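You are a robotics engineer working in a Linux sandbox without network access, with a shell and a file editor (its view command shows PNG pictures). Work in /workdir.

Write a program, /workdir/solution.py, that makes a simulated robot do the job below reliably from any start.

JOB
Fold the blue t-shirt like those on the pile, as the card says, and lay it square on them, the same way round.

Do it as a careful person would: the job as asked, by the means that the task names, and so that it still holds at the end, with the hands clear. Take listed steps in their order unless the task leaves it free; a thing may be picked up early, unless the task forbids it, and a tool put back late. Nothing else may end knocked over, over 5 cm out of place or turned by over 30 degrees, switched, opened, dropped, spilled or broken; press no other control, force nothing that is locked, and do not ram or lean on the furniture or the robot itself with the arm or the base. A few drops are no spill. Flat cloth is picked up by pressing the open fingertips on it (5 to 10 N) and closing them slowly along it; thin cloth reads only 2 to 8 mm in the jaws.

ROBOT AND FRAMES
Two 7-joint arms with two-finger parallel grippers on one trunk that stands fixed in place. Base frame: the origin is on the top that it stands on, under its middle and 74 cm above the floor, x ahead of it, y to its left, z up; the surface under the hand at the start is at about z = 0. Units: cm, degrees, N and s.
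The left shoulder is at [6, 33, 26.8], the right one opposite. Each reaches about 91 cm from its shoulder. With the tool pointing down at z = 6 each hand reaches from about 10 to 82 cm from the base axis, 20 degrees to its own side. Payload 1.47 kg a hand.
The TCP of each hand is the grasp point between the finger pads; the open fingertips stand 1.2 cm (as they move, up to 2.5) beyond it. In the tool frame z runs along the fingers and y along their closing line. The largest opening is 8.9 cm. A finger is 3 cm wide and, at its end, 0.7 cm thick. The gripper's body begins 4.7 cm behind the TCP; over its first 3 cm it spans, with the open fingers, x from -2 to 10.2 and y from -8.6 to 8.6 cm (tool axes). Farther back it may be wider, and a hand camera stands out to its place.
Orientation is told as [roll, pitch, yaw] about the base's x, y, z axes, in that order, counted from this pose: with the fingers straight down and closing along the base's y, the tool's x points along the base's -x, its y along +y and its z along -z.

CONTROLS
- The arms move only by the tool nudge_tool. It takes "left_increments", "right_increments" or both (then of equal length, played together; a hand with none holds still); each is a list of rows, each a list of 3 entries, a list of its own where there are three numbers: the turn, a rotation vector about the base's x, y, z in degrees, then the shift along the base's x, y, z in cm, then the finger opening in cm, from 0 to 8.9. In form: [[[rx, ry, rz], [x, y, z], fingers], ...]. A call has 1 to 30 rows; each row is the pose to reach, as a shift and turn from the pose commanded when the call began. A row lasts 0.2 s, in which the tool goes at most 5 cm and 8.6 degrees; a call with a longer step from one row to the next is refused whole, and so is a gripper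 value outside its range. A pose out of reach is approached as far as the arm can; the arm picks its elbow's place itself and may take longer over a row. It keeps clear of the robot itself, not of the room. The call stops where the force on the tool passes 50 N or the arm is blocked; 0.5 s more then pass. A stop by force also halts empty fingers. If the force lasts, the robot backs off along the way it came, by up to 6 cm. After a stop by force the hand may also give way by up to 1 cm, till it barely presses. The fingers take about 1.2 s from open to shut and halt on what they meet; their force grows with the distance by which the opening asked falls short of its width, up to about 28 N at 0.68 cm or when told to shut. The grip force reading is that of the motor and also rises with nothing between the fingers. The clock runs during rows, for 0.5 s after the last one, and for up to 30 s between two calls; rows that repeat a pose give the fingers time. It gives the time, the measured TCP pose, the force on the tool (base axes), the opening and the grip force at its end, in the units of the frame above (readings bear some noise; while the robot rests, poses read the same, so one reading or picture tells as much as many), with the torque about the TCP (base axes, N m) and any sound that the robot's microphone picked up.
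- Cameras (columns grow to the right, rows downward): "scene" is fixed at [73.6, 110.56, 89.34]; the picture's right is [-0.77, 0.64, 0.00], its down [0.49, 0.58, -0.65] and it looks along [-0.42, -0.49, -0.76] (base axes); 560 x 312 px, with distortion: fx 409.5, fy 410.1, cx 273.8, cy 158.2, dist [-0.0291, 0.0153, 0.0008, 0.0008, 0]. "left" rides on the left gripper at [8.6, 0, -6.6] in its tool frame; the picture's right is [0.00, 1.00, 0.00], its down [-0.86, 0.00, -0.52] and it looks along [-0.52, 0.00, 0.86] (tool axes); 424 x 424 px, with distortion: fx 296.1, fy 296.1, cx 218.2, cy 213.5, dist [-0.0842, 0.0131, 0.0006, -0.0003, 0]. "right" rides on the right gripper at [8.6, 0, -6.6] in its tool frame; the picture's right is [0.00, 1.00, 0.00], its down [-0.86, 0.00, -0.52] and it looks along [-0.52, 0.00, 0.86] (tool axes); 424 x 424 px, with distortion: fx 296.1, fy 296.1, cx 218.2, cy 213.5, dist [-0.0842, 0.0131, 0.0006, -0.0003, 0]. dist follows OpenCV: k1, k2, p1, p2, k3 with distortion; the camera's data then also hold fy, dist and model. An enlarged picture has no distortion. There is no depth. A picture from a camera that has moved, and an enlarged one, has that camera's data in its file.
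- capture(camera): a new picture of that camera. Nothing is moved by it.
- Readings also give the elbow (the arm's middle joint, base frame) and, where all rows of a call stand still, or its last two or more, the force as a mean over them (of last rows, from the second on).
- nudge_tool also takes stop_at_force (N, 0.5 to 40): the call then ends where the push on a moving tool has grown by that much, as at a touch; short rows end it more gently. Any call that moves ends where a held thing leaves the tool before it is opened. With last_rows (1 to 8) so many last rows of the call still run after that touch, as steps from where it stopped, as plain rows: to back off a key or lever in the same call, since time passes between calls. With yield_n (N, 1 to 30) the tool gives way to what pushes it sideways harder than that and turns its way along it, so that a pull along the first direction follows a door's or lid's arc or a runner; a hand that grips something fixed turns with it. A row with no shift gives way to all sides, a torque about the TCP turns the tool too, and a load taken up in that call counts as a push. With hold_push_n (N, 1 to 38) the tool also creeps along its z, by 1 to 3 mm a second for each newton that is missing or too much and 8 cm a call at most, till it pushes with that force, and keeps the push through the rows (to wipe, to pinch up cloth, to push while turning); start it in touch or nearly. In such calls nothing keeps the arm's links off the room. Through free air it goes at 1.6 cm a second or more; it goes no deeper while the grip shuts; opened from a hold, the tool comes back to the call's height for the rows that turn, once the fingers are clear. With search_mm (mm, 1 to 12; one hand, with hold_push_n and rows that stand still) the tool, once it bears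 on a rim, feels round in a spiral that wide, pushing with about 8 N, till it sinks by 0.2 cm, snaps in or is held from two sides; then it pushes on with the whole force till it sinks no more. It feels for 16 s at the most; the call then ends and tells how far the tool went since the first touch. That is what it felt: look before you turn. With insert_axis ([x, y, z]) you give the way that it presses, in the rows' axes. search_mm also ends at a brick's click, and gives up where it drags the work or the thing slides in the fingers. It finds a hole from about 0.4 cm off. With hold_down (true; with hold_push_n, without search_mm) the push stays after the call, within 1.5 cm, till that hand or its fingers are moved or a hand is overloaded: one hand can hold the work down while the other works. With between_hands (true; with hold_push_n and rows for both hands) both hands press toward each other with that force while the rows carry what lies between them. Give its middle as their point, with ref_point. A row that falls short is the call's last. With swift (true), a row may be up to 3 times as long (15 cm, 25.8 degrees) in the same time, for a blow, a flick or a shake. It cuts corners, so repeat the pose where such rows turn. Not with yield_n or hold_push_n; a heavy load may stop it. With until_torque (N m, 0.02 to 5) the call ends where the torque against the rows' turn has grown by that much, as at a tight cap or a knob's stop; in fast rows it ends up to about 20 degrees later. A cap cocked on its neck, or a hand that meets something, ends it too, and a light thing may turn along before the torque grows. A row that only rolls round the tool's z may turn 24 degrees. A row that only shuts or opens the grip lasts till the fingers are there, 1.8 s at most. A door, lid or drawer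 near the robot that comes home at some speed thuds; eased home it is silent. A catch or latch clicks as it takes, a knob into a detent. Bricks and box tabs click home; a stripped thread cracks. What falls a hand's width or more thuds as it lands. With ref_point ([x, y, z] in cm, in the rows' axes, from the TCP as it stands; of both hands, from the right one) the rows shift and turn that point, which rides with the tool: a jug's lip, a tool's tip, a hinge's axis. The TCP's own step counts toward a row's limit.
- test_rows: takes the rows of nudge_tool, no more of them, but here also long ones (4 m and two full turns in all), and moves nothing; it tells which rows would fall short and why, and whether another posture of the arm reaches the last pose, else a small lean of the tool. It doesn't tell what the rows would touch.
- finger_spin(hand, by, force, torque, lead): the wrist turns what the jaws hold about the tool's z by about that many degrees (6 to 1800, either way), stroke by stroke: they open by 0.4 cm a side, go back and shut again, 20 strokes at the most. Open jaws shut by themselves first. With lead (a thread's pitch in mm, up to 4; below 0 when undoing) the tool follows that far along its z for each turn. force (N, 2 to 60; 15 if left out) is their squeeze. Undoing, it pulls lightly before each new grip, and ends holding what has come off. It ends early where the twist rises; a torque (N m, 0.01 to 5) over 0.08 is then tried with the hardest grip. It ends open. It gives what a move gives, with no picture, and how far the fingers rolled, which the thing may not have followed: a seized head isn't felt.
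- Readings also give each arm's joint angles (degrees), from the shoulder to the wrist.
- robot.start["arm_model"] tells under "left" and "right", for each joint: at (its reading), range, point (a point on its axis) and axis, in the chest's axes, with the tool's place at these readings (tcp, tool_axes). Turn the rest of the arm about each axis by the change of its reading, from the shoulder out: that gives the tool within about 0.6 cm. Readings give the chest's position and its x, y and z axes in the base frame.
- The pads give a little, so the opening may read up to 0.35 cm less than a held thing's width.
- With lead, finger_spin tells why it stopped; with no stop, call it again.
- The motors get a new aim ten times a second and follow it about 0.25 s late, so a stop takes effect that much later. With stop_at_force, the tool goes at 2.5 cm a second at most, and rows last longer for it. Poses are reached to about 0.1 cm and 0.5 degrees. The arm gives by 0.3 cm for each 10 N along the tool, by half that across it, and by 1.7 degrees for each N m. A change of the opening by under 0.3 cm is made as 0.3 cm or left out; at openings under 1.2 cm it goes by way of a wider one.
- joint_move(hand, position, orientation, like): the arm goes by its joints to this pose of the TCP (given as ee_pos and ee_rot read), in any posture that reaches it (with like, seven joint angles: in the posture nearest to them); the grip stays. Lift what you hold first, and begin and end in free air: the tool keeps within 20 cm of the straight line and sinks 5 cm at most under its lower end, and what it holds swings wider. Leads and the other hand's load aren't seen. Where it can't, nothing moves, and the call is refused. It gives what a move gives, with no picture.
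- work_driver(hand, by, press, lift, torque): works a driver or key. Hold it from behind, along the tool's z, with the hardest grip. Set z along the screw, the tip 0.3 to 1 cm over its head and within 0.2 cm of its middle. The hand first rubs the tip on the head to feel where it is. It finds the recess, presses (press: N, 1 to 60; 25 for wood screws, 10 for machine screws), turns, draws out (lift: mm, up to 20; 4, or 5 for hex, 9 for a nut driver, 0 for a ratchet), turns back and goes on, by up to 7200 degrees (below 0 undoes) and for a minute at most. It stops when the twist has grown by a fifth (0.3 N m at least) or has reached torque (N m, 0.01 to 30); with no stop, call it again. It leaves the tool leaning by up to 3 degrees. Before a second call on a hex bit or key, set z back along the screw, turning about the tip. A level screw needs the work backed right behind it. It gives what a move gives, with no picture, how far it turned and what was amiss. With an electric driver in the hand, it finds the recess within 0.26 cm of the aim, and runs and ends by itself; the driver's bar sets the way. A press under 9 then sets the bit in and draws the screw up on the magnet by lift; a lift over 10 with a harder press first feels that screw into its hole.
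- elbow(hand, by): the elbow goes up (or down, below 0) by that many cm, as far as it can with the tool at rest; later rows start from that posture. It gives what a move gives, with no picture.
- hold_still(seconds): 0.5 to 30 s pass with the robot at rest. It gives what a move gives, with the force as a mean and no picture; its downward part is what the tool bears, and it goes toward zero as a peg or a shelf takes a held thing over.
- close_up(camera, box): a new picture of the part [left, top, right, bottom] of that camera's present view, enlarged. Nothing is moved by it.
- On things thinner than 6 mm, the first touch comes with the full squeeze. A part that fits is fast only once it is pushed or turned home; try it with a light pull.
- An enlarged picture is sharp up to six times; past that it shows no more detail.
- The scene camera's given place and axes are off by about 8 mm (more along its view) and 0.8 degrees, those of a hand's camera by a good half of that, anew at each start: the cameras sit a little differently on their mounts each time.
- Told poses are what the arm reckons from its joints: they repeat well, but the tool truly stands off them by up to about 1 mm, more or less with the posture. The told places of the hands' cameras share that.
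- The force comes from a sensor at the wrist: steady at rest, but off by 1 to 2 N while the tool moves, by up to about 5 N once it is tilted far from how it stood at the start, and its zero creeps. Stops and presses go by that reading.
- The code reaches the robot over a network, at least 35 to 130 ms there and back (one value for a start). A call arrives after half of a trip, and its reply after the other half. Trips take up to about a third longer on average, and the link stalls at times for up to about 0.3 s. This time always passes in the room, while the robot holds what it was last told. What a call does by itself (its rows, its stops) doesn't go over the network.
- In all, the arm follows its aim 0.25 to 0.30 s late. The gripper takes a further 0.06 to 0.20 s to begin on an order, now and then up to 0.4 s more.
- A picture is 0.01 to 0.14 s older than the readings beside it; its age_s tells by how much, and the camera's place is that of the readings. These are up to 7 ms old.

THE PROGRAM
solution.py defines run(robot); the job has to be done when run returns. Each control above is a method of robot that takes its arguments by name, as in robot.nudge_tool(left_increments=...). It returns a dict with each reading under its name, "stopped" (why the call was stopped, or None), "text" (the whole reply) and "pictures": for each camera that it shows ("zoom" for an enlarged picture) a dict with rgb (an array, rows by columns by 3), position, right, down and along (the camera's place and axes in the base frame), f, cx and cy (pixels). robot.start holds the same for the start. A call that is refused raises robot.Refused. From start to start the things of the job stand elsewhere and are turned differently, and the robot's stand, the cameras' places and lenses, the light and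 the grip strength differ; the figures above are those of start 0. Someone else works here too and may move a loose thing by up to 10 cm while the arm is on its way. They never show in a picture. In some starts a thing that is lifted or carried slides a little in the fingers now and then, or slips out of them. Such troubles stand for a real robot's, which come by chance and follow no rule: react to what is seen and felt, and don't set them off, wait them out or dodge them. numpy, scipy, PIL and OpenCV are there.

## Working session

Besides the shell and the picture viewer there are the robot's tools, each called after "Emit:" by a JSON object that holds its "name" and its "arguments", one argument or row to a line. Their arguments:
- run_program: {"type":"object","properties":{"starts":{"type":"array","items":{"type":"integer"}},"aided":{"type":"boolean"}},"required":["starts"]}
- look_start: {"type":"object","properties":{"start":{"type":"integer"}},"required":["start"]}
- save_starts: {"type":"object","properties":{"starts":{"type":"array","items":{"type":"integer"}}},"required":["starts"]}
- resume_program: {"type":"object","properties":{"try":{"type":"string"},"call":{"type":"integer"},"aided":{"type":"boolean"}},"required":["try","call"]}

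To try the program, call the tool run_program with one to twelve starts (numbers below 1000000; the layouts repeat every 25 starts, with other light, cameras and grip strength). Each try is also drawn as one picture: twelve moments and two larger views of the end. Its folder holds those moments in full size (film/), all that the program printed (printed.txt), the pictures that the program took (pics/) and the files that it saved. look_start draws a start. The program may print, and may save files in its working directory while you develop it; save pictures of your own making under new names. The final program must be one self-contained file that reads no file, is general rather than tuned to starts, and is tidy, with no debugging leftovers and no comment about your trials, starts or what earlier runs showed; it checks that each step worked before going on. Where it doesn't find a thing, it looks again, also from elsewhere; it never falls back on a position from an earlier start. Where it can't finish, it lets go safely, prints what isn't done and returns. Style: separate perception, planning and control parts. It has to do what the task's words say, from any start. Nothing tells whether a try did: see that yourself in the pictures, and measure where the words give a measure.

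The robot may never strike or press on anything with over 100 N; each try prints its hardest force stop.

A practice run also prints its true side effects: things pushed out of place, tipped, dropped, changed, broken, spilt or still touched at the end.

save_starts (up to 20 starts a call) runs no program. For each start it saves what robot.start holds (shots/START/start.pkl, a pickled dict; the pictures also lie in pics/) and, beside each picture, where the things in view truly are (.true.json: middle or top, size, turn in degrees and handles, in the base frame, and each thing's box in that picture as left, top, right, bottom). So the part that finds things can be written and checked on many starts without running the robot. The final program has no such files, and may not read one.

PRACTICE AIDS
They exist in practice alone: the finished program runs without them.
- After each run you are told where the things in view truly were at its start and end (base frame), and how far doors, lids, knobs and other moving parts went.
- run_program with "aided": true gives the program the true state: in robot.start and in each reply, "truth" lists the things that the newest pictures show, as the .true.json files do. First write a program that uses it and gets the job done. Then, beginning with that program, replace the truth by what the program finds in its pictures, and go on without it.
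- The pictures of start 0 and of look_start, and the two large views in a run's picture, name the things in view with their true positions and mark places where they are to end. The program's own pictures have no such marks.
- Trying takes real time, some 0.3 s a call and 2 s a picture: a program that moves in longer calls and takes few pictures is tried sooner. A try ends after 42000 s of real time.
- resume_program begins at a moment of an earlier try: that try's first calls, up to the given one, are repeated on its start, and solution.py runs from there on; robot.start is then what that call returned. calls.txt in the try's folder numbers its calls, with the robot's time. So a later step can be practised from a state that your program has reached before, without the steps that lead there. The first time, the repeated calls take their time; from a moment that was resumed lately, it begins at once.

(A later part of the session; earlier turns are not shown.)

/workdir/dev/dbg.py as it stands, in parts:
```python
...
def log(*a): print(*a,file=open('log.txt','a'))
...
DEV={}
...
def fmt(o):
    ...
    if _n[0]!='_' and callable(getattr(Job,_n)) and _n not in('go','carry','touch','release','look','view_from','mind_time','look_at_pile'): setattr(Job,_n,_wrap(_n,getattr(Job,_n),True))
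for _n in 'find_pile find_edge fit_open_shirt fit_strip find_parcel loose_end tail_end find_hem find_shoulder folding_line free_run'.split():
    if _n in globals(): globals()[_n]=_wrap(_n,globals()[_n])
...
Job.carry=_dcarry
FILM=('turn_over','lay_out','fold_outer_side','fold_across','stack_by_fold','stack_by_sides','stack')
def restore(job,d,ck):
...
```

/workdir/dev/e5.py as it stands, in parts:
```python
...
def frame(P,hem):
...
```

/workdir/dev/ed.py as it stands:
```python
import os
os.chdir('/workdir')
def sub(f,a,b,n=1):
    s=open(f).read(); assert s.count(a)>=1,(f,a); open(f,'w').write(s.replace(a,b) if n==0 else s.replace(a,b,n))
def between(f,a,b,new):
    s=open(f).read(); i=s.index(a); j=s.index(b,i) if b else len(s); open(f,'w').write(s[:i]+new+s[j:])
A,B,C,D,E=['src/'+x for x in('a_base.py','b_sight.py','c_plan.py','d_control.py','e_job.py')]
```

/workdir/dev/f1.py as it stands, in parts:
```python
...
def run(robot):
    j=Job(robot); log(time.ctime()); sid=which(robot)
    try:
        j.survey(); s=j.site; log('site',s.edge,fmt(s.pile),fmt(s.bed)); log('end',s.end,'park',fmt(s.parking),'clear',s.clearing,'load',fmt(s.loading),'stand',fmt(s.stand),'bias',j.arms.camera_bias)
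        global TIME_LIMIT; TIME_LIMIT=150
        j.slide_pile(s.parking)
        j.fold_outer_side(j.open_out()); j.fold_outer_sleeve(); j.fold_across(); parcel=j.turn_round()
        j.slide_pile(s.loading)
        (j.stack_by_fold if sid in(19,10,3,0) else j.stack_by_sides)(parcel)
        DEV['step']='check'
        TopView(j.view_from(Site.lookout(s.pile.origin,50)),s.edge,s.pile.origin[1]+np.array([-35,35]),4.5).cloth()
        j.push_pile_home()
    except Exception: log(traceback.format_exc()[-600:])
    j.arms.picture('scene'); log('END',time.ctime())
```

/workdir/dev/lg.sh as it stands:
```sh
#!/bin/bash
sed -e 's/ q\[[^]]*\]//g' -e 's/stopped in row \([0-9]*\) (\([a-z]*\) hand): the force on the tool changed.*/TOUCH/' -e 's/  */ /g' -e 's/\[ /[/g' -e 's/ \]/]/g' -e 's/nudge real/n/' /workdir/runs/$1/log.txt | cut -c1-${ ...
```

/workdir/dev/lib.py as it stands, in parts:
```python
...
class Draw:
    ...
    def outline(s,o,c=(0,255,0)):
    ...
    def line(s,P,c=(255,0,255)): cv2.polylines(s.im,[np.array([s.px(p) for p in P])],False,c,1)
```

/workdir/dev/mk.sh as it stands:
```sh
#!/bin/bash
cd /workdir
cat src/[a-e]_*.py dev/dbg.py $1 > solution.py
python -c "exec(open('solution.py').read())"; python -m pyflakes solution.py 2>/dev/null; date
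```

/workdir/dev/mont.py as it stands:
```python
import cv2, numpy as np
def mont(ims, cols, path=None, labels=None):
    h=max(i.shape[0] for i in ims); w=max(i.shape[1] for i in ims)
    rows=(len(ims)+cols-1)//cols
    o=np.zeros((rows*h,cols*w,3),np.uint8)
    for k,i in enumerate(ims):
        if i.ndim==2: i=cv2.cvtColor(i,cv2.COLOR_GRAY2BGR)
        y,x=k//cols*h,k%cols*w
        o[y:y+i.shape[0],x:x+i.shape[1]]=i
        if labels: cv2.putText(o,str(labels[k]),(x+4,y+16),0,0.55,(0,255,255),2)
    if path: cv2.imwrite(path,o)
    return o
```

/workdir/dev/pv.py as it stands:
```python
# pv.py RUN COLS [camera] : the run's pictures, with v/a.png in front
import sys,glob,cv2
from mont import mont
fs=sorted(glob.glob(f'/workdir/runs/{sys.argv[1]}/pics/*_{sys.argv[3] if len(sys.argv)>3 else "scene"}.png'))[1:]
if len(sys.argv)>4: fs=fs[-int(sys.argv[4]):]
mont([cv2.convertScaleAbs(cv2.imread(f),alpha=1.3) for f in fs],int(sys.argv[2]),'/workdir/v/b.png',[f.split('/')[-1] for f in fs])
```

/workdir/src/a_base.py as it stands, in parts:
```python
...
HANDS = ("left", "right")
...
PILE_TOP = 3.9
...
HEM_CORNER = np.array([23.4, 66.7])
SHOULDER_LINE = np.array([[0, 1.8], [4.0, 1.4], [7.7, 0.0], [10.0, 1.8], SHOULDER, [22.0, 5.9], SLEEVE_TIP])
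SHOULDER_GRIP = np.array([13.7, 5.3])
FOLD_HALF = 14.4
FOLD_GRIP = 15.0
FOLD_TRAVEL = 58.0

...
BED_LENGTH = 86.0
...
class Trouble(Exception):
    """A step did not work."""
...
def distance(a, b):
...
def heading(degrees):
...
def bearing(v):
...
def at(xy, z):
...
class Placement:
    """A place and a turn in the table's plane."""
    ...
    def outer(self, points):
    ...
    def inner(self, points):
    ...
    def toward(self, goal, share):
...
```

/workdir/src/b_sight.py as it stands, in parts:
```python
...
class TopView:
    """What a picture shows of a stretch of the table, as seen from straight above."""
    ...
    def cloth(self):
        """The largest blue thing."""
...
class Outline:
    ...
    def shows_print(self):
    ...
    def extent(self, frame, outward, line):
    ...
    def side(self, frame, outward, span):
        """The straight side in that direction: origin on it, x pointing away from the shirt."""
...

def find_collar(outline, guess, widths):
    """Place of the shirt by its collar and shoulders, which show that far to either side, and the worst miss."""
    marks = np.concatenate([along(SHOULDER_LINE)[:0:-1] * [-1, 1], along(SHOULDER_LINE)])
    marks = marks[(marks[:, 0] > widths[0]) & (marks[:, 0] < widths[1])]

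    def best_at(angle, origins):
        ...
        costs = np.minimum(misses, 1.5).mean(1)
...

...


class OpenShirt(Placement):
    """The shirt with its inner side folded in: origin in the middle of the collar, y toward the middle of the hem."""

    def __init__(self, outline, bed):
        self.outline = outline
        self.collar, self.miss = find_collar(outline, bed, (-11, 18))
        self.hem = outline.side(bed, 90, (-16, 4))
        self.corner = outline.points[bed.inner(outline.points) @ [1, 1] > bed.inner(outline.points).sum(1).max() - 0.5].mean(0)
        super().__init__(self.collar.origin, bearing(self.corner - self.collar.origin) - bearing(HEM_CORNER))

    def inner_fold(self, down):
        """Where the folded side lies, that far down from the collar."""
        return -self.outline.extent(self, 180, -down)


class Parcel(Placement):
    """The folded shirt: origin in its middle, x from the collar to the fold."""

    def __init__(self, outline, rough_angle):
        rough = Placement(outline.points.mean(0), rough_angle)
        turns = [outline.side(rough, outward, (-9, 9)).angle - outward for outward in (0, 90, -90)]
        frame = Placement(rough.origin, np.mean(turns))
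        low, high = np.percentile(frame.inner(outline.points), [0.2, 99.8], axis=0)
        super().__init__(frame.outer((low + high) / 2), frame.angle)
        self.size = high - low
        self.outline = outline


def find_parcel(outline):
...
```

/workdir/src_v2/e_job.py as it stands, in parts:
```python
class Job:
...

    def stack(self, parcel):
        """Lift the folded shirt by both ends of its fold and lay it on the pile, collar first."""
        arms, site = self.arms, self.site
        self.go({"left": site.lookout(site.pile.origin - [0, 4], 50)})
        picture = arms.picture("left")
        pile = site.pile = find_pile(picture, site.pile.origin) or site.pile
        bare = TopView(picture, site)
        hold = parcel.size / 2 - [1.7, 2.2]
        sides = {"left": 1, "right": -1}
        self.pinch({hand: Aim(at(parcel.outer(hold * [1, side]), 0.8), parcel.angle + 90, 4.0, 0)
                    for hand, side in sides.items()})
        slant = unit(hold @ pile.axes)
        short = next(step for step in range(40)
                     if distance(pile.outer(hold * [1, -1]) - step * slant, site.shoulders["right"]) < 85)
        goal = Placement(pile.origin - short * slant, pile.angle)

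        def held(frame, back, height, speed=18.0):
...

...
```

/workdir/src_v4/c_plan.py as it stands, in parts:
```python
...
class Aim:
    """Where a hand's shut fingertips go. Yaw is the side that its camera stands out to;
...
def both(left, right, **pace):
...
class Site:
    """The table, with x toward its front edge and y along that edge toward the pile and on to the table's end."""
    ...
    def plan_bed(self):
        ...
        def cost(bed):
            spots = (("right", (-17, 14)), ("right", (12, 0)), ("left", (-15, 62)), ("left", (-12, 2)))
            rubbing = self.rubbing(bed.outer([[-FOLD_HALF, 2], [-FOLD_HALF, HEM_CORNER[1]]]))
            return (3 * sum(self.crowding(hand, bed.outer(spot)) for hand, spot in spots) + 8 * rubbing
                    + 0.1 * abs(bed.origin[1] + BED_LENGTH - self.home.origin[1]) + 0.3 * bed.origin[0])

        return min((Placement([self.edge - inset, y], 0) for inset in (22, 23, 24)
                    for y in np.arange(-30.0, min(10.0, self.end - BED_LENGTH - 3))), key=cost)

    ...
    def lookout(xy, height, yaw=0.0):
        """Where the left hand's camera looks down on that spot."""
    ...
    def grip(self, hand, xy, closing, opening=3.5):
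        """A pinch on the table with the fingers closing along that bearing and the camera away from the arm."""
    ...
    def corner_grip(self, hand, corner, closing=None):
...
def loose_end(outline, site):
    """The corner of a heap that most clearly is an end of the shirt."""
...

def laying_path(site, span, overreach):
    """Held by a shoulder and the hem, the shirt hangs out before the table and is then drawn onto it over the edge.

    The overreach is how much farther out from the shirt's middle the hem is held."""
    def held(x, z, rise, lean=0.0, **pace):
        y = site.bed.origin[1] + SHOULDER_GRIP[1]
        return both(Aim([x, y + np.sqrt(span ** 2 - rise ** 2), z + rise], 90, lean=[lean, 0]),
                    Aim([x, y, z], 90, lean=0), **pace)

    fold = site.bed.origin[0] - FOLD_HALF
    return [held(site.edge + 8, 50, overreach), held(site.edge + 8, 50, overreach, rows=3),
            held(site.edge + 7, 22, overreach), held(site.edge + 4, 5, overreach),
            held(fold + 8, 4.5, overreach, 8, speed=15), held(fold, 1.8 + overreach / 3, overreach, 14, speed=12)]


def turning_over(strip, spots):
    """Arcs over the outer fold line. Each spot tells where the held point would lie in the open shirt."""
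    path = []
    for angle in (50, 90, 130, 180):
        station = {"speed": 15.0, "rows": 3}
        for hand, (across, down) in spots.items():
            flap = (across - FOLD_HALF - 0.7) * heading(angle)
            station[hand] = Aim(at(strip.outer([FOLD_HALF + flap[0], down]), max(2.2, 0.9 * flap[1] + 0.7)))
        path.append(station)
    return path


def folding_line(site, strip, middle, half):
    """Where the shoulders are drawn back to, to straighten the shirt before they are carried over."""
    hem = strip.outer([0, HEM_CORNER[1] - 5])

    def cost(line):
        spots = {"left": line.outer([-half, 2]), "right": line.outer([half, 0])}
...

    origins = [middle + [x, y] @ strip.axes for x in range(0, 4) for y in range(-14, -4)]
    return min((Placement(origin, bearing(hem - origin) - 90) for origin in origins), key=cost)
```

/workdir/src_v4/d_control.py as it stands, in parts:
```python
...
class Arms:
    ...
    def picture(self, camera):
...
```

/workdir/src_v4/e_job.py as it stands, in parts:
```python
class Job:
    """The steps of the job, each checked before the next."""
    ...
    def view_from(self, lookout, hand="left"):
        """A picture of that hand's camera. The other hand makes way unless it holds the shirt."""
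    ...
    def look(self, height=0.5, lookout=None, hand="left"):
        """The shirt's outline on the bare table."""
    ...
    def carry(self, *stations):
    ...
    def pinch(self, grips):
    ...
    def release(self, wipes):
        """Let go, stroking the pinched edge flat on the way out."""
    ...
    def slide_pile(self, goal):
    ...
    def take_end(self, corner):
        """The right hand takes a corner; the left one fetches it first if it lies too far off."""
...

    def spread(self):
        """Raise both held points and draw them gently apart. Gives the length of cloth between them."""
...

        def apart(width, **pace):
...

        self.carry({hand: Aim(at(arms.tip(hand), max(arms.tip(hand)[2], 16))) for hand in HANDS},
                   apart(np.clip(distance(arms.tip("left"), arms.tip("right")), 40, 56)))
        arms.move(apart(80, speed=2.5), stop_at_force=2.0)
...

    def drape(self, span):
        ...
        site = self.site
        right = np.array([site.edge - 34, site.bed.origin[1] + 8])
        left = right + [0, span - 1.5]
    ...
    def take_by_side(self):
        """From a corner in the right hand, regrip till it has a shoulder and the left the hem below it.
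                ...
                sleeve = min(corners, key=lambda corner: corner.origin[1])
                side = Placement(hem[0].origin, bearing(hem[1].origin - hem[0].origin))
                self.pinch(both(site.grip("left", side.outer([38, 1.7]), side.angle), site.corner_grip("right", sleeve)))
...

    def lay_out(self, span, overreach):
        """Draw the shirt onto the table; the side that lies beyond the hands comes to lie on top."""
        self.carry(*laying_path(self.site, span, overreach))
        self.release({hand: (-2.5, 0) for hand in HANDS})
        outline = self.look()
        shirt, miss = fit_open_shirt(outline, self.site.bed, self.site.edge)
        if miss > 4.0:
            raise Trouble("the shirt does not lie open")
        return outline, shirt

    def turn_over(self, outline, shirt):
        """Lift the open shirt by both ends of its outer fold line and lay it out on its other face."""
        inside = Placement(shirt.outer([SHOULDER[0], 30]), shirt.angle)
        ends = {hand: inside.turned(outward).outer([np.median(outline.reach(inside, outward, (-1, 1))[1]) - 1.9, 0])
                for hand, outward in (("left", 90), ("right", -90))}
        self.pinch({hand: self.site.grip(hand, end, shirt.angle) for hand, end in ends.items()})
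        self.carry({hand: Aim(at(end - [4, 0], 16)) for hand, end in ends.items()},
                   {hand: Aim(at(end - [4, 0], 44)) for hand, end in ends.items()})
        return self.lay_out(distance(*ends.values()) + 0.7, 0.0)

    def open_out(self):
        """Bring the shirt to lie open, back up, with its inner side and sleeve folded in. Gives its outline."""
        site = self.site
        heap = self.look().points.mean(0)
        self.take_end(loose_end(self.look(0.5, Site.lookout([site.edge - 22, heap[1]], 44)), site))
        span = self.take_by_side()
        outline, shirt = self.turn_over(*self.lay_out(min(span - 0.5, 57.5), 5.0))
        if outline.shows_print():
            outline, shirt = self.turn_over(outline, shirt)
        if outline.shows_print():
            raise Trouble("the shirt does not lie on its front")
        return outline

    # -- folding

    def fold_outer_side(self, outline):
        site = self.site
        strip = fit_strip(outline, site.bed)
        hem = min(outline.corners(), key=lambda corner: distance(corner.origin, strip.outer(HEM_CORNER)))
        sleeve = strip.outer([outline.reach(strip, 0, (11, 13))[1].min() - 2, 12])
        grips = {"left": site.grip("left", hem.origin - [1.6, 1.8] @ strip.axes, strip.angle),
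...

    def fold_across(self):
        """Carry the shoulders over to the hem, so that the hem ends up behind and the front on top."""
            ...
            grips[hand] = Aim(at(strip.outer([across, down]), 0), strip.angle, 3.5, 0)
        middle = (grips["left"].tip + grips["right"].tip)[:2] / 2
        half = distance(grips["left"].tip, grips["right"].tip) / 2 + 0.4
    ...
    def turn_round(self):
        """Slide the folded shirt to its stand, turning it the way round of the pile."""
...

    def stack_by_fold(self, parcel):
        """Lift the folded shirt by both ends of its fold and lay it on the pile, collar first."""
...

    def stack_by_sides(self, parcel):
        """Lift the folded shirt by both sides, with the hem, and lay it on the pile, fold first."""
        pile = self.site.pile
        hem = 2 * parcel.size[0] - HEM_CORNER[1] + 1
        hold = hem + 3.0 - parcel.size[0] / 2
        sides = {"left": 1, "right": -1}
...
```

View /workdir/v/a.png

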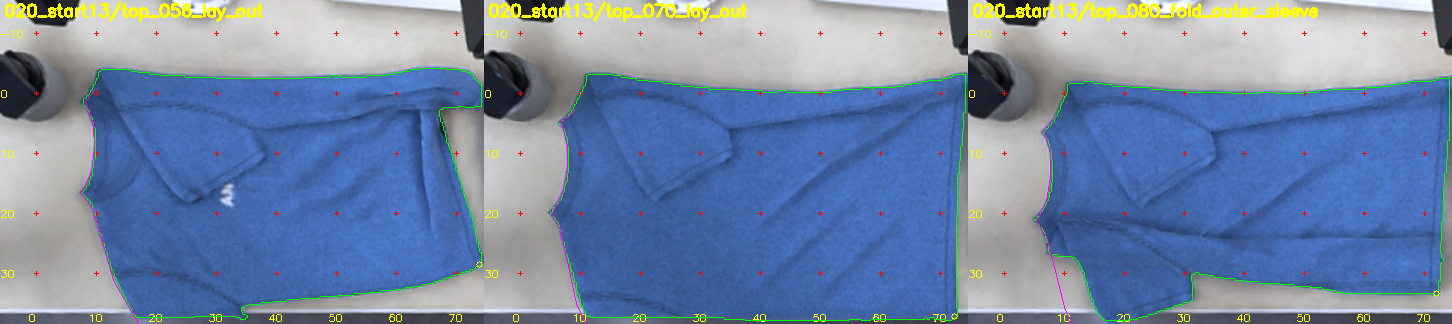

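```bash
cd /workdir/dev && cat > /tmp/e2.py <<'EOF'
from ed import *
sub(A,"FOLD_GRIP = 15.0\n","FOLD_GRIP = 15.6\n")
sub(A,"SHOULDER_GRIP = np.array([13.7, 5.3])","SHOULDER_GRIP = np.array([15.0, 5.6])")
between(B,"class OpenShirt","class Parcel",'''class OpenShirt(Placement):
    """The shirt with its inner side folded in: origin in the middle of the collar, y toward the middle of the hem."""

    def __init__(self, outline, bed):
        self.outline = outline
        self.collar, self.miss = find_collar(outline, bed, (-11, 18))
        self.hem = outline.side(bed, 90, (-16, 4))
        outwardness = bed.inner(outline.points).sum(1)
        self.corner = outline.points[outwardness > outwardness.max() - 0.5].mean(0)
        super().__init__(self.collar.origin, bearing(self.corner - self.collar.origin) - bearing(HEM_CORNER))


class Strip(Placement):
    """The shirt with both sides folded in: origin in the middle of the collar, y toward the middle of the hem."""

    def __init__(self, outline, bed):
        self.outline = outline
        self.collar, self.miss = find_collar(outline, bed, (-10, 9))
        down = bed.inner(outline.points)[:, 1]
        self.hem = outline.points[abs(down - down.max() + 8) < 3].mean(0)
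        super().__init__(self.collar.origin, bearing(self.hem - self.collar.origin) - 90)

    def sides(self, downs):
        """How far the inner and the outer side lie from the middle line, that far down from the collar."""
        return np.array([[self.outline.extent(self, 180, -down), self.outline.extent(self, 0, down)] for down in downs])


''')
# plan
sub(C,"""        return min((Placement([self.edge - inset, y], 0) for inset in (22, 23, 24)
                    for y in np.arange(-30.0, min(10.0, self.end - BED_LENGTH - 3))), key=cost)""",
"""        return min((Placement([self.edge - 26, y], 0)
                    for y in np.arange(-30.0, min(10.0, self.end - BED_LENGTH - 3))), key=cost)""")
sub(C,'spots = (("right", (-17, 14)), ("right", (12, 0)), ("left", (-15, 62)), ("left", (-12, 2)))','spots = (("right", (-14, 6)), ("right", (12, 0)), ("left", (-14, 65)), ("left", (-11, 3)))')
sub(C," + 0.3 * bed.origin[0])",")")
between(C,"def laying_path","def folding_line",'''def laying_path(site, span, overreach):
    """Held by a shoulder and the hem, the shirt hangs out before the table and is then drawn onto it over the edge.

    The overreach is how much farther out from the shirt's middle the hem is held; that part is laid back over it."""
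    def held(x, z, hem=(0.0, 1.0), lean=0.0, **pace):
        y = site.bed.origin[1] + SHOULDER_GRIP[1]
        out, rise = overreach * np.array(hem)
        return both(Aim([x + out, y + np.sqrt(span ** 2 - out ** 2 - rise ** 2), z + rise], 90, lean=[lean, 0]),
                    Aim([x, y, z], 90, lean=0), **pace)

    fold = site.bed.origin[0] - FOLD_HALF + 1.5
    path = [held(site.edge + 8, 50), {"rows": 3}, held(site.edge + 7, 22), held(site.edge + 4, 5),
            held(fold + 8, 4.5, (0, 1.4), 8, speed=15), held(fold, 2.0, (0, 1.8), 14, speed=12)]
    if overreach:
        path += [held(fold, 1.8, hem, lean, speed=12) for hem, lean in (((0, 1), 14), ((0.6, 0.6), 7), ((0.85, 0.1), 0))]
    return path


def turning_over(shirt, spots, folds):
    """Arcs that take the held spots of the shirt over its outer fold line."""
    path = []
    for angle in (50, 90, 130, 180):
        station = {"speed": 15.0, "rows": 3}
        for hand, (across, down) in spots.items():
            flap = (across - folds[hand] - 0.8) * heading(angle)
            station[hand] = Aim(at(shirt.outer([folds[hand] + 0.8 + flap[0], down]), max(2.2, 0.9 * flap[1] + 0.7)))
        path.append(station)
    return path


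''')
sub(C,"    hem = strip.outer([0, HEM_CORNER[1] - 5])\n\n","")
sub(C,"bearing(hem - origin) - 90","bearing(strip.hem - origin) - 90")
# job
sub(E,"right = np.array([site.edge - 34, site.bed.origin[1] + 8])","right = np.array([site.edge - 34, site.bed.origin[1] + 5])")
between(E,"                side = Placement(hem[0].origin","            else:",'''                self.pinch(both(site.corner_grip("left", hem[1], 90), site.corner_grip("right", sleeve)))
''')
between(E,"    def lay_out(self","    def fold_across",'''    def lay_out(self, span, overreach):
        """Draw the shirt onto the table; the side that lies beyond the hands comes to lie on top."""
        self.carry(*laying_path(self.site, span, overreach))
        self.release({"left": (2.5 if overreach else -1.5, 0), "right": (-1.5, 0)})
        shirt = OpenShirt(self.look(), self.site.bed)
        if shirt.miss > 2.5 or distance(shirt.inner(shirt.corner), HEM_CORNER) > 5:
            raise Trouble("the shirt does not lie open")
        return shirt

    def turn_over(self, shirt):
        """Lift the open shirt by both ends of its outer fold line and lay it out on its other face."""
        shoulder = -shirt.outline.extent(shirt.collar, -90, FOLD_GRIP)
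        ends = {"left": shirt.hem.outer([-1.9, shirt.hem.inner(shirt.corner)[1] + HEM_CORNER[0] - FOLD_GRIP]),
                "right": shirt.collar.outer([FOLD_GRIP, shoulder + 1.9])}
        self.pinch({hand: self.site.grip(hand, end, shirt.angle) for hand, end in ends.items()})
        self.carry({hand: Aim(at(end - [4, 0], 16)) for hand, end in ends.items()},
                   {hand: Aim(at(end - [4, 0], 44)) for hand, end in ends.items()})
        length = distance(*ends.values())
        return self.lay_out(np.clip(self.spread(length) - 1, length + 0.5, length + 4), 0.0)

    def open_out(self):
        """Bring the shirt to lie open, back up, with its inner side and sleeve folded in."""
        site = self.site
        heap = self.look().points.mean(0)
        self.take_end(loose_end(self.look(0.5, Site.lookout([site.edge - 22, heap[1]], 44)), site))
        span = self.take_by_side()
        shirt = self.turn_over(self.lay_out(min(span - 1, 63), 6.5))
        if shirt.outline.shows_print():
            shirt = self.turn_over(shirt)
        if shirt.outline.shows_print():
            raise Trouble("the shirt does not lie on its front")
        return shirt

    # -- folding

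    def fold_outer_side(self, shirt):
        """Turn the outer side in by its hem corner and its sleeve's root; that draws the sleeve onto the table."""
        site = self.site
        grips = {"left": site.grip("left", shirt.corner - [1.5, 1.8] @ shirt.axes, shirt.angle),
                 "right": site.grip("right", shirt.outer([22.5, 12]), shirt.angle)}
        spots = {hand: shirt.inner(grip.tip[:2]) for hand, grip in grips.items()}
        if min(across for across, _ in spots.values()) < FOLD_HALF + 4:
            raise Trouble("the outer side does not lie on the table")
        folds = {"left": 2 * FOLD_HALF - shirt.outline.extent(shirt, 180, -60) + 0.8,
                 "right": 1.5 * FOLD_HALF - 0.5 * shirt.outline.extent(shirt, 180, -12) + 1.3}
        self.pinch(grips)
        self.carry(*turning_over(shirt, spots, folds))
        self.release({hand: -2 * shirt.axes[0] for hand in HANDS})
        return Strip(self.look(1.0), site.bed)

    def fold_outer_sleeve(self, strip):
        """Roll what sticks out of the sleeve over onto the back."""
        site = self.site
        points = strip.inner(strip.outline.points)
        points = points[points[:, 1] < 22]
        if points[:, 0].max() < FOLD_HALF + 2:
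            return strip
        tip = np.array([points[:, 0].max() - 1.6, points[points[:, 0] > points[:, 0].max() - 2.5, 1].mean()])
        self.pinch({"right": site.grip("right", strip.outer(tip), strip.angle)})
        self.carry(*[{"right": Aim(at(strip.outer([across, tip[1]]), height)), "speed": 13.0}
                     for across, height in ((tip[0] - 2, 6), (11, 10), (3, 9), (-2, 5.5), (-3.5, 3))])
        self.release({"right": -3 * strip.axes[0]})
        return Strip(self.look(1.0), site.bed)

''')
between(E,"    def fold_across","        middle = (grips",'''    def fold_across(self, strip):
        """Carry the shoulders over to the hem, so that the hem ends up behind and the front on top."""
        site = self.site
        widths = strip.sides(range(8, 62, 3)).sum(1)
        if widths.max() > 33 or widths.min() < 25:
            raise Trouble("the sides are not folded in evenly")
        grips = {}
        for hand, across in zip(HANDS, (strip.sides([7])[0] - 1.9) * [-1, 1]):
            down = 1.2 - strip.outline.extent(strip, -90, across)
            grips[hand] = Aim(at(strip.outer([across, down]), 0), strip.angle, 3.5, 0)
''')
sub(E,"    def spread(self):","    def spread(self, slack=None):")
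sub(E,"""                   apart(np.clip(distance(arms.tip("left"), arms.tip("right")), 40, 56)))""","""                   apart(slack or np.clip(distance(arms.tip("left"), arms.tip("right")), 40, 56)))""")
between(E,"    def stack_by_fold","    def stack_by_sides",'''    def stack(self, parcel):
        """Tow the folded shirt up onto the pile by both ends of its far side."""
        pile = self.site.pile
        lengthwise = {"left": 9.0 - parcel.size[0] / 2, "right": parcel.size[0] / 2 - 2.6}
        spots = {hand: np.array([x, parcel.outline.extent(parcel, 90, -x) - 1.8]) for hand, x in lengthwise.items()}
        self.pinch({hand: Aim(at(parcel.outer(spot), 0.8), parcel.angle, 4.5, 0) for hand, spot in spots.items()})

        def held(frame, back, height, speed=13.0):
            return {**{hand: Aim(at(frame.outer(spot - [0, back]), height), frame.angle)
                       for hand, spot in spots.items()}, "speed": speed}

        self.carry(held(parcel, 0, 8), held(parcel.toward(pile, 0.25), 0, 17), held(parcel.toward(pile, 0.55), 0, 19))
        self.carry(held(pile, 7.5, 18), held(pile, 3.5, 11), held(pile, 1.5, PILE_TOP + 2.2))
        self.release({hand: 4 * pile.axes[1] for hand in HANDS})

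''')
sub(E,"hem = 2 * parcel.size[0] - HEM_CORNER[1] + 1\n        hold = hem + 3.0","hem = 2 * parcel.size[0] - HEM_CORNER[1] + 2\n        hold = hem + 2.5")
sub('dev/dbg.py',"fit_open_shirt fit_strip ","find_collar ")
sub('dev/dbg.py',"'fold_outer_side',","'fold_outer_side','fold_outer_sleeve',")
EOF
PYTHONPATH=. python /tmp/e2.py; cd /workdir; cat >> dev/dbg.py <<'EOF'
def prof(s):
    vs=range(6,66,6); sd=Strip.sides(s,vs); log('  frame',fmt(s),'miss',round(s.miss,1),'len',s.outline.extent(s,90,0),'corner',s.inner(s.corner) if hasattr(s,'corner') else ''); log('  inner',sd[:,0]); log('  outer',sd[:,1]); log('  width',sd.sum(1)); return s
def check(j):
    DEV['step']='check'; s=j.site
    TopView(j.view_from(Site.lookout(s.pile.origin,50)),s.edge,s.pile.origin[1]+np.array([-40,30]),4.5).cloth()
EOF
cat > dev/r1.py <<'EOF'
def run(robot):
    j=Job(robot); log(time.ctime()); restore(j,'020_start13','ck_063_lay_out'); s=j.site; a=j.arms; e=s.edge
    a.camera_bias['left']=np.array([0.8,0]); s.bed=Placement([e-26,5.5],0)
    log('site',s.edge,fmt(s.pile),fmt(s.bed))
    s.loading=Placement([15,50],0); s.stand=Placement([17.5,18.5],0)
    try:
        sp=j.spread(59.0)
        sh=prof(j.lay_out(np.clip(sp-1,59.5,62.5),6.0))
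        st=prof(j.fold_outer_side(sh))
        st=prof(j.fold_outer_sleeve(st))
        j.fold_across(st); parcel=j.turn_round()
        j.slide_pile(s.loading)
        j.stack(parcel); check(j)
        a.picture('scene')
    except Exception: log(traceback.format_exc()[-600:])
    log('END',time.ctime())
EOF
cat dev/mock.py; dev/mk.sh dev/r1.py
```

```text
import os,sys,shutil,pickle,json,glob
shutil.rmtree('/tmp/mock',ignore_errors=True); os.makedirs('/tmp/mock'); os.chdir('/tmp/mock')
exec(compile(open('/workdir/solution.py').read(),'/workdir/solution.py','exec'))
START=int(sys.argv[1]) if len(sys.argv)>1 else 13
def png(f,a):
    d=json.load(open(f[:-4]+'.json')); d['rgb']=cv2.imread(f)[...,::-1]; return Picture(d,a.to_base.inv())
class R:
    class Refused(Exception): pass
    def __init__(s): s.start=pickle.load(open(f'/workdir/shots/{START}/start.pkl','rb')); s.s=dict(s.start,text='',stopped=None)
    def joint_move(s,hand,position,orientation,like): s.s=dict(s.s); s.s[hand+'_ee_pos']=position; s.s[hand+'_ee_rot']=orientation; return s.s
    def hold_still(s,seconds): return s.s
    def nudge_tool(s,**k):
        s.s=dict(s.s); s.s['stopped']=None
        for h in HANDS:
            rows=k.get(h+'_increments')
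            if not rows: continue
            P=np.array([[0,0,0]]+[r[1] for r in rows]); Q=Rotation.from_rotvec([[0,0,0]]+[r[0] for r in rows],degrees=True)
            assert np.linalg.norm(np.diff(P,axis=0),axis=1).max()<=5 and np.degrees((Q[1:]*Q[:-1].inv()).magnitude()).max()<=8.6
            r=rows[-1]
            if 'stop_at_force' in k: r=rows[min(len(rows)//2,13)]; s.s['stopped']='touch'
            s.s[h+'_ee_pos']=list(np.add(s.s[h+'_ee_pos'],r[1])); s.s[h+'_opening']=max(r[2],0.3)
            s.s[h+'_ee_rot']=list((Rotation.from_rotvec(r[0],degrees=True)*Rotation.from_euler('xyz',s.s[h+'_ee_rot'],degrees=True)).as_euler('xyz',degrees=True))
            n=len(rows)
        s.s['clock']=round(s.s['clock']+0.2*n+0.6,1); return s.s
PICS=sorted(glob.glob(f'/workdir/keep/p{START}/*_left.png'))[1:]
def inpoly(p,q):
    r=np.zeros(len(q),bool)
    for a,b in zip(p,np.roll(p,1,0)): r^=((a[1]>q[:,1])!=(b[1]>q[:,1]))&(q[:,0]<(b[0]-a[0])*(q[:,1]-a[1])/(b[1]-a[1]+1e-9)+a[0])
    return r
class Fake:
    def __init__(s,polys,mark=None): s.polys=polys; s.mark=mark
    def colours(s,P):
        xy=P[...,:2].reshape(-1,2); rgb=np.zeros((len(xy),3),np.float32)+[170,160,150]
        for p in s.polys: rgb[inpoly(p,xy)]=[40,70,130]
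        for m in s.mark or []:
            q=m.inner(xy); rgb[np.linalg.norm(q,axis=1)<2.8]=[200,170,30]; rgb[(abs(q[:,0]-6)<1)&(abs(q[:,1])<6)]=[200,200,200]
        return rgb.reshape(P.shape)
def rect(p,h): return p.outer(np.array(h)*[[1,1],[1,-1],[-1,-1],[-1,1]])
cnt={}
def pic(a,cam):
    st=DEV['step']; cnt[st]=n=cnt.get(st,0)+1
    if st=='survey': return png(PICS[n-1],a)
    s=J.site; b=s.bed
    if st=='slide_pile' and n%2==0: s.pile=GOAL[0]
    if st=='push_pile_home': s.pile=s.home
    polys=[rect(s.pile,PILE_HALF)]; marks=[Placement(s.pile.outer(PRINT_ON_PILE),s.pile.angle)]
    half=SHOULDER_LINE.tolist()+[[27.5,28],[23,27],[21.3,63]]
    if st in('open_out','take_end','take_tail'): polys+=[b.outer([[0,20],[10,30],[0,45],[-10,30]])]
    if st=='drape' and n==1: polys+=[b.outer([[-12,8],[20,15],[20,58],[-12,68]])]
    if st=='drape' and n>1: polys+=[Placement(b.outer([0,22]),49).outer(half[:-1]+[[-10,10],[-7.7,0]])]
    if st=='lay_out':
        polys+=[b.outer(half+[[-14,63],[-14,3.3],[-7.6,0]])]
        if cam!='scene' and n<=2: marks+=[Placement(b.outer([0,18]),90)]
    if st=='fold_outer_side': polys+=[b.outer(half+[[-14,63],[-14,3.3],[-7.6,0]])]
    if st=='fold_outer_sleeve': polys+=[b.outer(half[:5]+[[20,8],[14,14],[14,63],[-14,63],[-14,3.3],[-7.6,0]])]
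    if st=='fold_across': polys+=[b.outer(half[:5]+[[14,63],[-14,63],[-14,3.3],[-7.6,0]])]
    if st=='turn_round':
        p=Placement(b.outer([0,45]),-90) if n==1 else s.stand
        polys+=[rect(p,[18,14])]; marks+=[Placement(p.outer([0,0]),p.angle)]
    return Fake(polys,marks)
Arms.picture=pic
GOAL=[None]; _sp=Job.slide_pile
def sp(j,g): GOAL[0]=g; cnt['slide_pile']=0; _sp(j,g)
Job.slide_pile=sp
_init=Job.__init__
def init(j,r):
    global J; _init(j,r); J=j
Job.__init__=init
run(R())
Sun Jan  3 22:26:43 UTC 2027
```

```bash
cd /workdir/dev && cat > /tmp/e3.py <<'EOF'
from ed import *
M='dev/mock.py'
sub(M,"[21.3,63]","[23.4,66.7]"); sub(M,"[-14,63]","[-14,66.7]",0); sub(M,"[14,63]","[14,66.7]",0)
between(M,"    if st=='fold_outer_side'","    if st=='fold_outer_sleeve'","")
sub(M,"if st=='fold_outer_sleeve'","if st=='fold_outer_side'")
sub(M,"if st=='fold_across'","if st=='fold_outer_sleeve'")
between('dev/f1.py',"        j.fold_outer_side(","        j.push_pile_home",'''        st=prof(j.fold_outer_side(prof(j.open_out()))); st=prof(j.fold_outer_sleeve(st)); j.fold_across(st); parcel=j.turn_round()
        j.slide_pile(s.loading)
        j.stack(parcel); check(j)
''')
EOF
PYTHONPATH=. python /tmp/e3.py; cd /workdir; dev/mk.sh dev/f1.py; python dev/mock.py 13; grep -v '^#' /tmp/mock/log.txt | tail -42 | cut -c1-160; dev/mk.sh dev/r1.py
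```

```text
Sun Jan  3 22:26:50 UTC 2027
  = spread 70.4
>> lay_out (62.9 0.0)
  = find_collar (<[11.2  4.9] 0.5 > 0.5)
  = lay_out <[11.2  4.9] 0.1 >
  = turn_over <[11.2  4.9] 0.1 >
  = open_out <[11.2  4.9] 0.1 >
  frame <[11.2  4.9] 0.1 > miss 0.5 len 66.625 corner [23.3 66.4]
  inner [14.  13.8 13.8 13.8 13.5 13.5 13.5 13.5 13.5 13.5]
  outer [21.8 27.2 27.2 27.2 23.2 23.2 23.2 23.2 23.5 23.5]
  width [35.8 41.  41.  41.  36.8 36.8 36.8 36.8 37.  37. ]
>> fold_outer_side (<[11.2  4.9] 0.1 >)
>> pinch (l:Aim([32.8 69.5  0. ] y90) r:Aim([33.7 16.9  0. ] y90))
  = find_collar (<[11.5  4.9] 1.8 > 0.6)
  = fold_outer_side <[11.5  4.9] 0.1 >
  frame <[11.5  4.9] 0.1 > miss 0.6 len 66.625 corner 
  inner [14.2 14.  14.  14.  14.  14.  14.  14.  14.  13.8]
  outer [16.9 16.1 13.5 13.5 13.5 13.5 13.8 13.8 13.8 14. ]
  width [31.1 30.1 27.5 27.5 27.5 27.5 27.8 27.8 27.8 27.8]
>> fold_outer_sleeve (<[11.5  4.9] 0.1 >)
>> pinch (r:Aim([29.4 13.4  0. ] y90))
  = find_collar (<[11.5  4.9] 1.8 > 0.6)
  = fold_outer_sleeve <[11.5  4.9] 0.2 >
  frame <[11.5  4.9] 0.2 > miss 0.6 len 66.625 corner 
  inner [14.2 14.  14.  13.8 13.8 13.8 13.8 13.8 13.8 13.8]
  outer [13.2 13.2 13.5 13.8 13.8 13.8 13.8 13.8 13.8 13.8]
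  width [27.5 27.2 27.5 27.5 27.5 27.5 27.5 27.5 27.5 27.5]
>> fold_across (<[11.5  4.9] 0.2 >)
  = folding_line <[14.   3.6] 2.6 >
>> pinch (l:Aim([-0.9  8.8  0. ] y0) r:Aim([22.8  8.5  0. ] y0))
>> turn_round ()
  = find_parcel <[11.4 49.9] -90.0 [35.8 27.8]>
>> slide (right <[11.4 49.9] -90.0 [35.8 27.8]> <[15.3 30.9] 0.0 > (3 -2) -0.0)
  = find_parcel <[15.1 30.9] -0.0 [35.8 27.8]>
  = turn_round <[15.1 30.9] -0.0 [35.8 27.8]>
>> slide_pile (<[12.7 65.9] 5.5 >)
  = find_pile <[13.4 91.9] -0.0 >
>> slide (left <[13.4 91.9] -0.0 > <[12.7 65.9] 5.5 > (-0.5 -3) 90.0)
  = find_pile <[12.7 65.9] 5.5 >
>> stack (<[15.1 30.9] -0.0 [35.8 27.8]>)
>> pinch (l:Aim([ 6.3 42.8  0.8] y0) r:Aim([30.4 42.8  0.8] y0))
>> push_pile_home ()
END Sun Jan  3 22:26:52 2027
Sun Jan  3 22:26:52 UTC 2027
```

Emit:
{"name": "resume_program", "arguments": {
  "try": "020_start13",
  "call": 63,
  "aided": true
}}

```text
start 13: the program ran to its end; ended at 248 s after 35 calls; force stops 0; side effects: esd pile was pushed out of place; esd tee is still touched; picture: runs/023_start13/film.png
truly, at the start (base frame, cm): blue t-shirt middle [23.1, 12.2, 4.3], its own corners (two of the hem, then the upper outer ends) [[26.0, 9.7, 0.2], [25.2, 4.4, 0.2], [14.4, 12.1, 0.1], [27.7, 24.9, 0.1]], the middle of its top edge [23.7, 12.4, 0.9], 13% lying open; folding card middle [32.1, 62.2, 10.7], turned 40.0 degrees; folded blue t-shirt middle [55.2, 37.7, 2.9], turned 51.0 degrees; folded blue t-shirt middle [54.0, 38.9, 0.9], turned 48.0 degrees
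truly, at the end (base frame, cm): blue t-shirt middle [35.0, 17.4, 0.6], its own corners (two of the hem, then the upper outer ends) [[55.9, 47.6, 1.1], [67.0, 34.7, 2.1], [18.5, 8.8, 1.8], [25.6, 4.7, 0.5]], the middle of its top edge [14.3, -5.3, 0.2], 57% lying open
```

```bash
cd /workdir; dev/lg.sh 023_start13 190 | grep -v '^#.* n ' ; python dev/tv.py 3 1.7 '.*' '023_start13'; python dev/pv.py 023_start13 3
```

```text
Sun Jan 3 22:27:18 2027
site 36.47443745927089 <[12.3 90.7] 2.5 > <[10.5 5.5] 0.0 >
>> spread (59.0)
 = spread 62.6
>> lay_out (61.6 6.0)
#68 pic scene TRUTH [2.8 75. 2.2] [35.8 73.3 0.8] [39.5 20.6 -10.1] [13.2 22.1 0.5] [12.2 6.9 0.2] open 0.77 top 3.9 PILE [12.4 90.6] 3.3
#71 joint real 1 t=183.9 | r [58.6 -15. 35.] F[0.4 0.1 0.3] o8.88 
#72 pic left TRUTH [4.8 74.1 1.] [35.8 73.3 0.8] [39.5 20.6 -10.2] [13.2 22.2 0.5] [12.2 7.1 0.2] open 0.78 top 2.8 
 = find_collar (<[12.1 5.4] -2.0 > 0.9)
 = lay_out <[12.1 5.4] -0.5 >
 frame <[12.1 5.4] -0.5 > miss 0.9 len 68.25 corner [23.9 68.1]
 inner [16.2 16.2 16.2 16.2 16.8 16.5 16.2 16. 15.5 15.]
 outer [21.8 25. 25. 25. 25. 25. 25. 25. 25. 24.5]
 width [38. 41.2 41.2 41.2 41.8 41.5 41.2 41. 40.5 39.5]
>> fold_outer_side (<[12.1 5.4] -0.5 >)
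>> pinch (l:Aim([33.7 71.4 0.] y89) r:Aim([33.7 17.2 0.] y89))
#77 pic scene TRUTH [6. 74.1 1.2] [34.6 73.1 0.2] [39.9 19.5 -8.8] [14.4 22.4 0.5] [13.3 7.4 0.2] open 0.76 top 2.8 PILE [12.4 90.6] 3.3
#79 pic scene TRUTH [5.9 74.1 1.1] [23.2 72.8 1.4] [34.7 18.9 1.] [14.2 22.4 0.5] [13. 7.2 0.2] open 0.61 top 3.5 PILE [12.4 90.6] 3.3
#82 joint real 1 t=209.4 | r [58.6 -14.8 35.] F[0.1 0. 0.2] o8.88 
#83 pic left TRUTH [5.9 74.1 1.1] [23.7 72.8 1.6] [34.8 18.9 1.] [14.2 22.4 0.5] [13. 7.2 0.2] open 0.62 top 2.9 
 = find_collar (<[12.6 5.6] -1.8 > 0.4)
 = fold_outer_side <[12.6 5.6] -0.6 >
 frame <[12.6 5.6] -0.6 > miss 0.4 len 68.0 corner 
 inner [15.8 15.8 15.8 15.8 16. 16. 15.8 15.4 15.1 14.5]
 outer [13.8 20. 22.2 19.6 14.5 14.8 15. 15. 14.5 14.5]
 width [29.5 35.8 38. 35.4 30.5 30.8 30.8 30.4 29.6 29.]
>> fold_outer_sleeve (<[12.6 5.6] -0.6 >)
>> pinch (r:Aim([33.7 21.3 0.] y89))
#87 pic scene TRUTH [5.9 74.1 1.1] [23.7 72.8 1.6] [33.7 19.1 0.9] [14.3 22.4 0.5] [13. 7.2 0.2] open 0.62 top 2.9 
#89 pic scene TRUTH [5.9 74.1 1.1] [22.7 72.6 2.] [9.4 19.5 3.] [14.2 22.4 0.5] [13. 7.1 0.2] open 0.57 top 4.3 
#92 joint real 1 t=233.9 | r [58.7 -15. 34.9] F[0.1 -0.1 0.5] o8.85 
#93 pic left TRUTH [5.9 74.1 1.1] [22.7 72.6 2.] [6.3 20.3 1.8] [14.2 22.4 0.5] [13. 7.1 0.2] open 0.57 top 3.0 
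 = find_collar (<[12.5 5.6] -1.5 > 0.4)
 = fold_outer_sleeve <[12.5 5.6] -0.6 >
 frame <[12.5 5.6] -0.6 > miss 0.4 len 68.0 corner 
 inner [15.8 15.8 15.8 15.8 16. 16. 15.8 15.2 15. 14.5]
 outer [13.5 13.5 13.8 13.8 14. 14.5 14.8 14.8 14.8 14.5]
 width [29.2 29.2 29.5 29.5 30. 30.5 30.5 30. 29.8 29.]
>> fold_across (<[12.5 5.6] -0.6 >)
 = folding_line <[11.4 4.4] -1.7 >
>> pinch (l:Aim([-1.3 10.4 0.] y-1) r:Aim([24.2 8.4 0.] y-1))
#98 pic scene TRUTH [5.5 73.2 1.1] [22.4 72. 2.1] [6.8 19.3 1.8] [14.7 21.5 0.5] [13.8 6.4 0.2] open 0.57 top 2.9 
!! pinch Trouble('the right hand has no cloth in it')
!! fold_across Trouble('the right hand has no cloth in it')
,**k)
 ~^^^^^^^^
 File "solution.py", line 857, in pinch
 self.carry({hand: Aim(self.arms.aims[hand].tip - 0.08 * UP) for hand in grips},
 ~~~~~~~~~~^^^^^^^^^^^^^^^^^^^^^^^^^^^^^^^^^^^^^^^^^^^^^^^^^^^^^^^^^^^^^^^^^^^^^
 {hand: Aim(opening=0) for hand in grips})
 ^^^^^^^^^^^^^^^^^^^^^^^^^^^^^^^^^^^^^^^^^
 File "solution.py", line 1211, in _dcarry
 try: _carry(j,*st,**k)
 ~~~~~~^^^^^^^^^^^
 File "solution.py", line 843, in carry
 raise Trouble(f"the {hand} hand has no cloth in it")
<run_path>.Trouble: the right hand has no cloth in it

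END Sun Jan 3 22:40:36 2027
```

View /workdir/v/a.png

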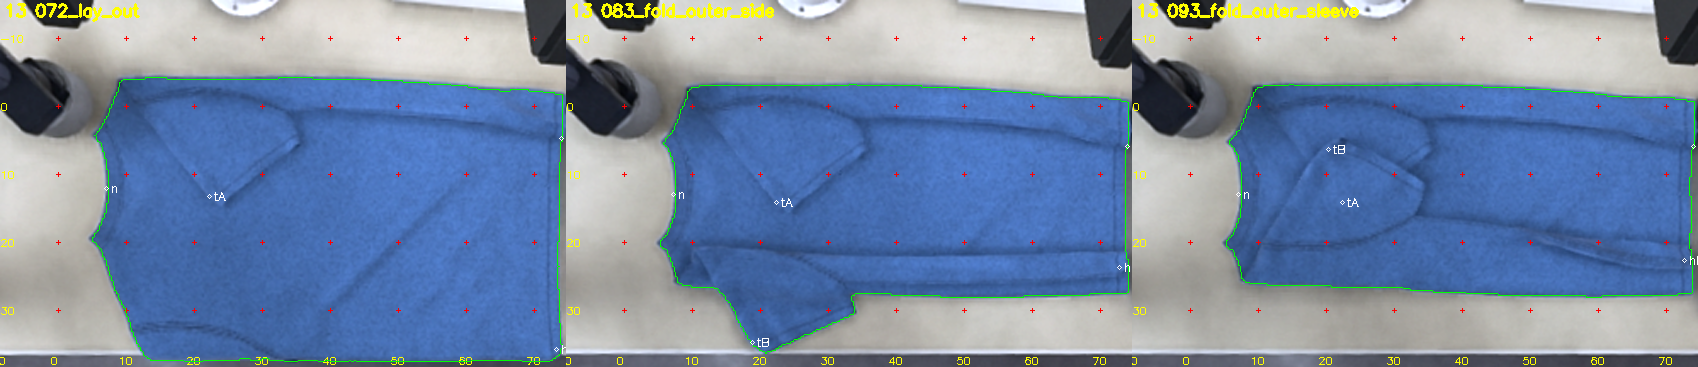

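```bash
cd /workdir && sed -n '/>> fold_across/,$p' runs/023_start13/log.txt | cut -c1-330 | head -12; dev/lg.sh 023_start13 190 | grep  '^#.* n ' | head -24
```

```text
>> fold_across (<[12.5  5.6] -0.6 >)
  = folding_line <[11.4  4.4] -1.7 >
>> pinch (l:Aim([-1.3 10.4  0. ] y-1) r:Aim([24.2  8.4  0. ] y-1))
#94 nudge real 11 t=238.9 | l [-1.3 10.4  2.2] F[ 0.4 -0.1  0.8] o3.45 q[22, -27, 59, 166, 57, 51, 15] | r [24.2  8.5  2.2] F[-0.1 -0.   0.3] o3.45 q[-8, -33, 71, 164, 53, 41, 60] 
#95 nudge real 18 t=240.6 | l [-1.1 10.3  1. ] F[ 1.1 -0.6  3.3] o3.45 q[19, -22, 62, 165, 57, 46, 15] stopped in row 5 (left hand): the force on the tool changed by as much as was asked; the commanded pose now li
#96 nudge real 21 t=242.3 | r [24.1  8.5  0.5] F[-0.3 -0.4  2.9] o3.45 q[-9, -23, 73, 165, 48, 30, 64] stopped in row 6 (right hand): the force on the tool changed by as much as was asked; the commanded pose now l
#97 nudge real 98 t=248.2 | l [-1.1 10.3  0.9] F[-0.1  0.1  2.4] o0.2 q[20, -22, 62, 165, 57, 46, 15] | r [24.1  8.5  0.4] F[-0.1  0.5  3.1] o0.0 q[-10, -23, 73, 164, 47, 30, 64] 
#98 pic scene TRUTH [ 5.5 73.2  1.1] [22.4 72.   2.1] [ 6.8 19.3  1.8] [14.7 21.5  0.5] [13.8  6.4  0.2] open 0.57 top 2.9 
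!! pinch Trouble('the right hand has no cloth in it')
!! fold_across Trouble('the right hand has no cloth in it')
,**k)
           ~^^^^^^^^
#64 n 38 t=164.1 | l [39.5 74. 56.] F[-0.8 -0.3 0.1] o0.45 | r [39.4 15. 56.] F[0.2 0.6 -0.8] o0.4 
#65 n 22 t=165.8 | l [39.5 75.8 56.1] F[-0.6 -1.8 0.1] o0.45 | r [39.5 13.2 56.1] F[-0.1 1.8 -0.6] o0.4 TOUCH
#66 n 96 t=173.3 | l [1.6 72. 12.9] F[0.1 -0.9 -0.1] o0.45 | r [1.6 11.1 3.2] F[0.4 0.6 0.3] o0.4 
#67 n 35 t=175.9 | l [2.7 72.6 2.5] F[-0.4 -0. 0.5] o0.45 | r [-2.3 11.1 1.7] F[0.4 0.5 0.3] o0.4 
#69 n 23 t=177.9 | l [5.3 72.5 14.4] F[0.1 -0.2 0.1] o2.52 | r [-3.9 11. 13.8] F[0.1 -0.1 0.1] o2.48 
#70 n 4 t=182.7 | l [15.3 45.6 56.] F[-0. 0.6 0.5] o8.88 | r [58.7 -14.9 35.] F[0.1 0. 0.3] o8.88 
#73 n 10 t=188.6 | l [33.8 71.3 2.3] F[0.1 0.2 0.5] o3.48 | r [33.7 17.1 2.2] F[0. -0.1 0.2] o3.48 
#74 n 19 t=190.6 | l [33.7 71.5 0.3] F[0.5 0.1 2.5] o3.48 TOUCH
#75 n 28 t=192.5 | r [33.7 17.2 0.2] F[-0.1 0.1 2.4] o3.48 TOUCH
#76 n 104 t=198.4 | l [33.8 71.6 0.3] F[-0.5 -0.4 3.6] o0.47 | r [33.7 17.3 0.3] F[0.1 -0.1 2.9] o0.4 
#78 n 40 t=201.5 | l [22.5 71.5 2.] F[0.4 0.4 0.5] o0.47 | r [21.8 17.2 2.1] F[0.3 0. 0.4] o0.4 
#80 n 19 t=204.3 | l [20.5 71.6 14.1] F[0.1 -0.1 0.2] o2.48 | r [19.9 17.3 14.2] F[0.2 -0.2 0.1] o2.48 
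#81 n 3 t=208.3 | l [15.4 45.5 56.] F[-0.4 0.4 0.3] o8.85 | r [58.6 -14.8 34.9] F[0.2 -0.1 0.2] o8.88 
#84 n 3 t=214.0 | r [33.8 21.2 2.3] F[-0. 0.3 0.3] o3.48 
#85 n 17 t=215.9 | r [33.7 21.4 0.3] F[-0.1 0.2 2.2] o3.52 TOUCH
#86 n 94 t=221.8 | r [33.7 21.3 0.3] F[-0.1 -0.1 3.7] o0.4 
#88 n 57 t=225.9 | r [9.2 21.5 2.9] F[0.4 0.1 0.3] o0.4 
#90 n 17 t=228.7 | r [6.2 21.6 15.] F[0.1 -0.2 0.3] o2.48 
#91 n 3 t=232.7 | l [15.5 45.5 56.1] F[0.1 0. 0.7] o8.85 | r [58.8 -15.1 34.9] F[0.2 0.2 0.3] o8.85 
#94 n 11 t=238.9 | l [-1.3 10.4 2.2] F[0.4 -0.1 0.8] o3.45 | r [24.2 8.5 2.2] F[-0.1 -0. 0.3] o3.45 
#95 n 18 t=240.6 | l [-1.1 10.3 1.] F[1.1 -0.6 3.3] o3.45 TOUCH
#96 n 21 t=242.3 | r [24.1 8.5 0.5] F[-0.3 -0.4 2.9] o3.45 TOUCH
#97 n 98 t=248.2 | l [-1.1 10.3 0.9] F[-0.1 0.1 2.4] o0.2 | r [24.1 8.5 0.4] F[-0.1 0.5 3.1] o0.0 
```

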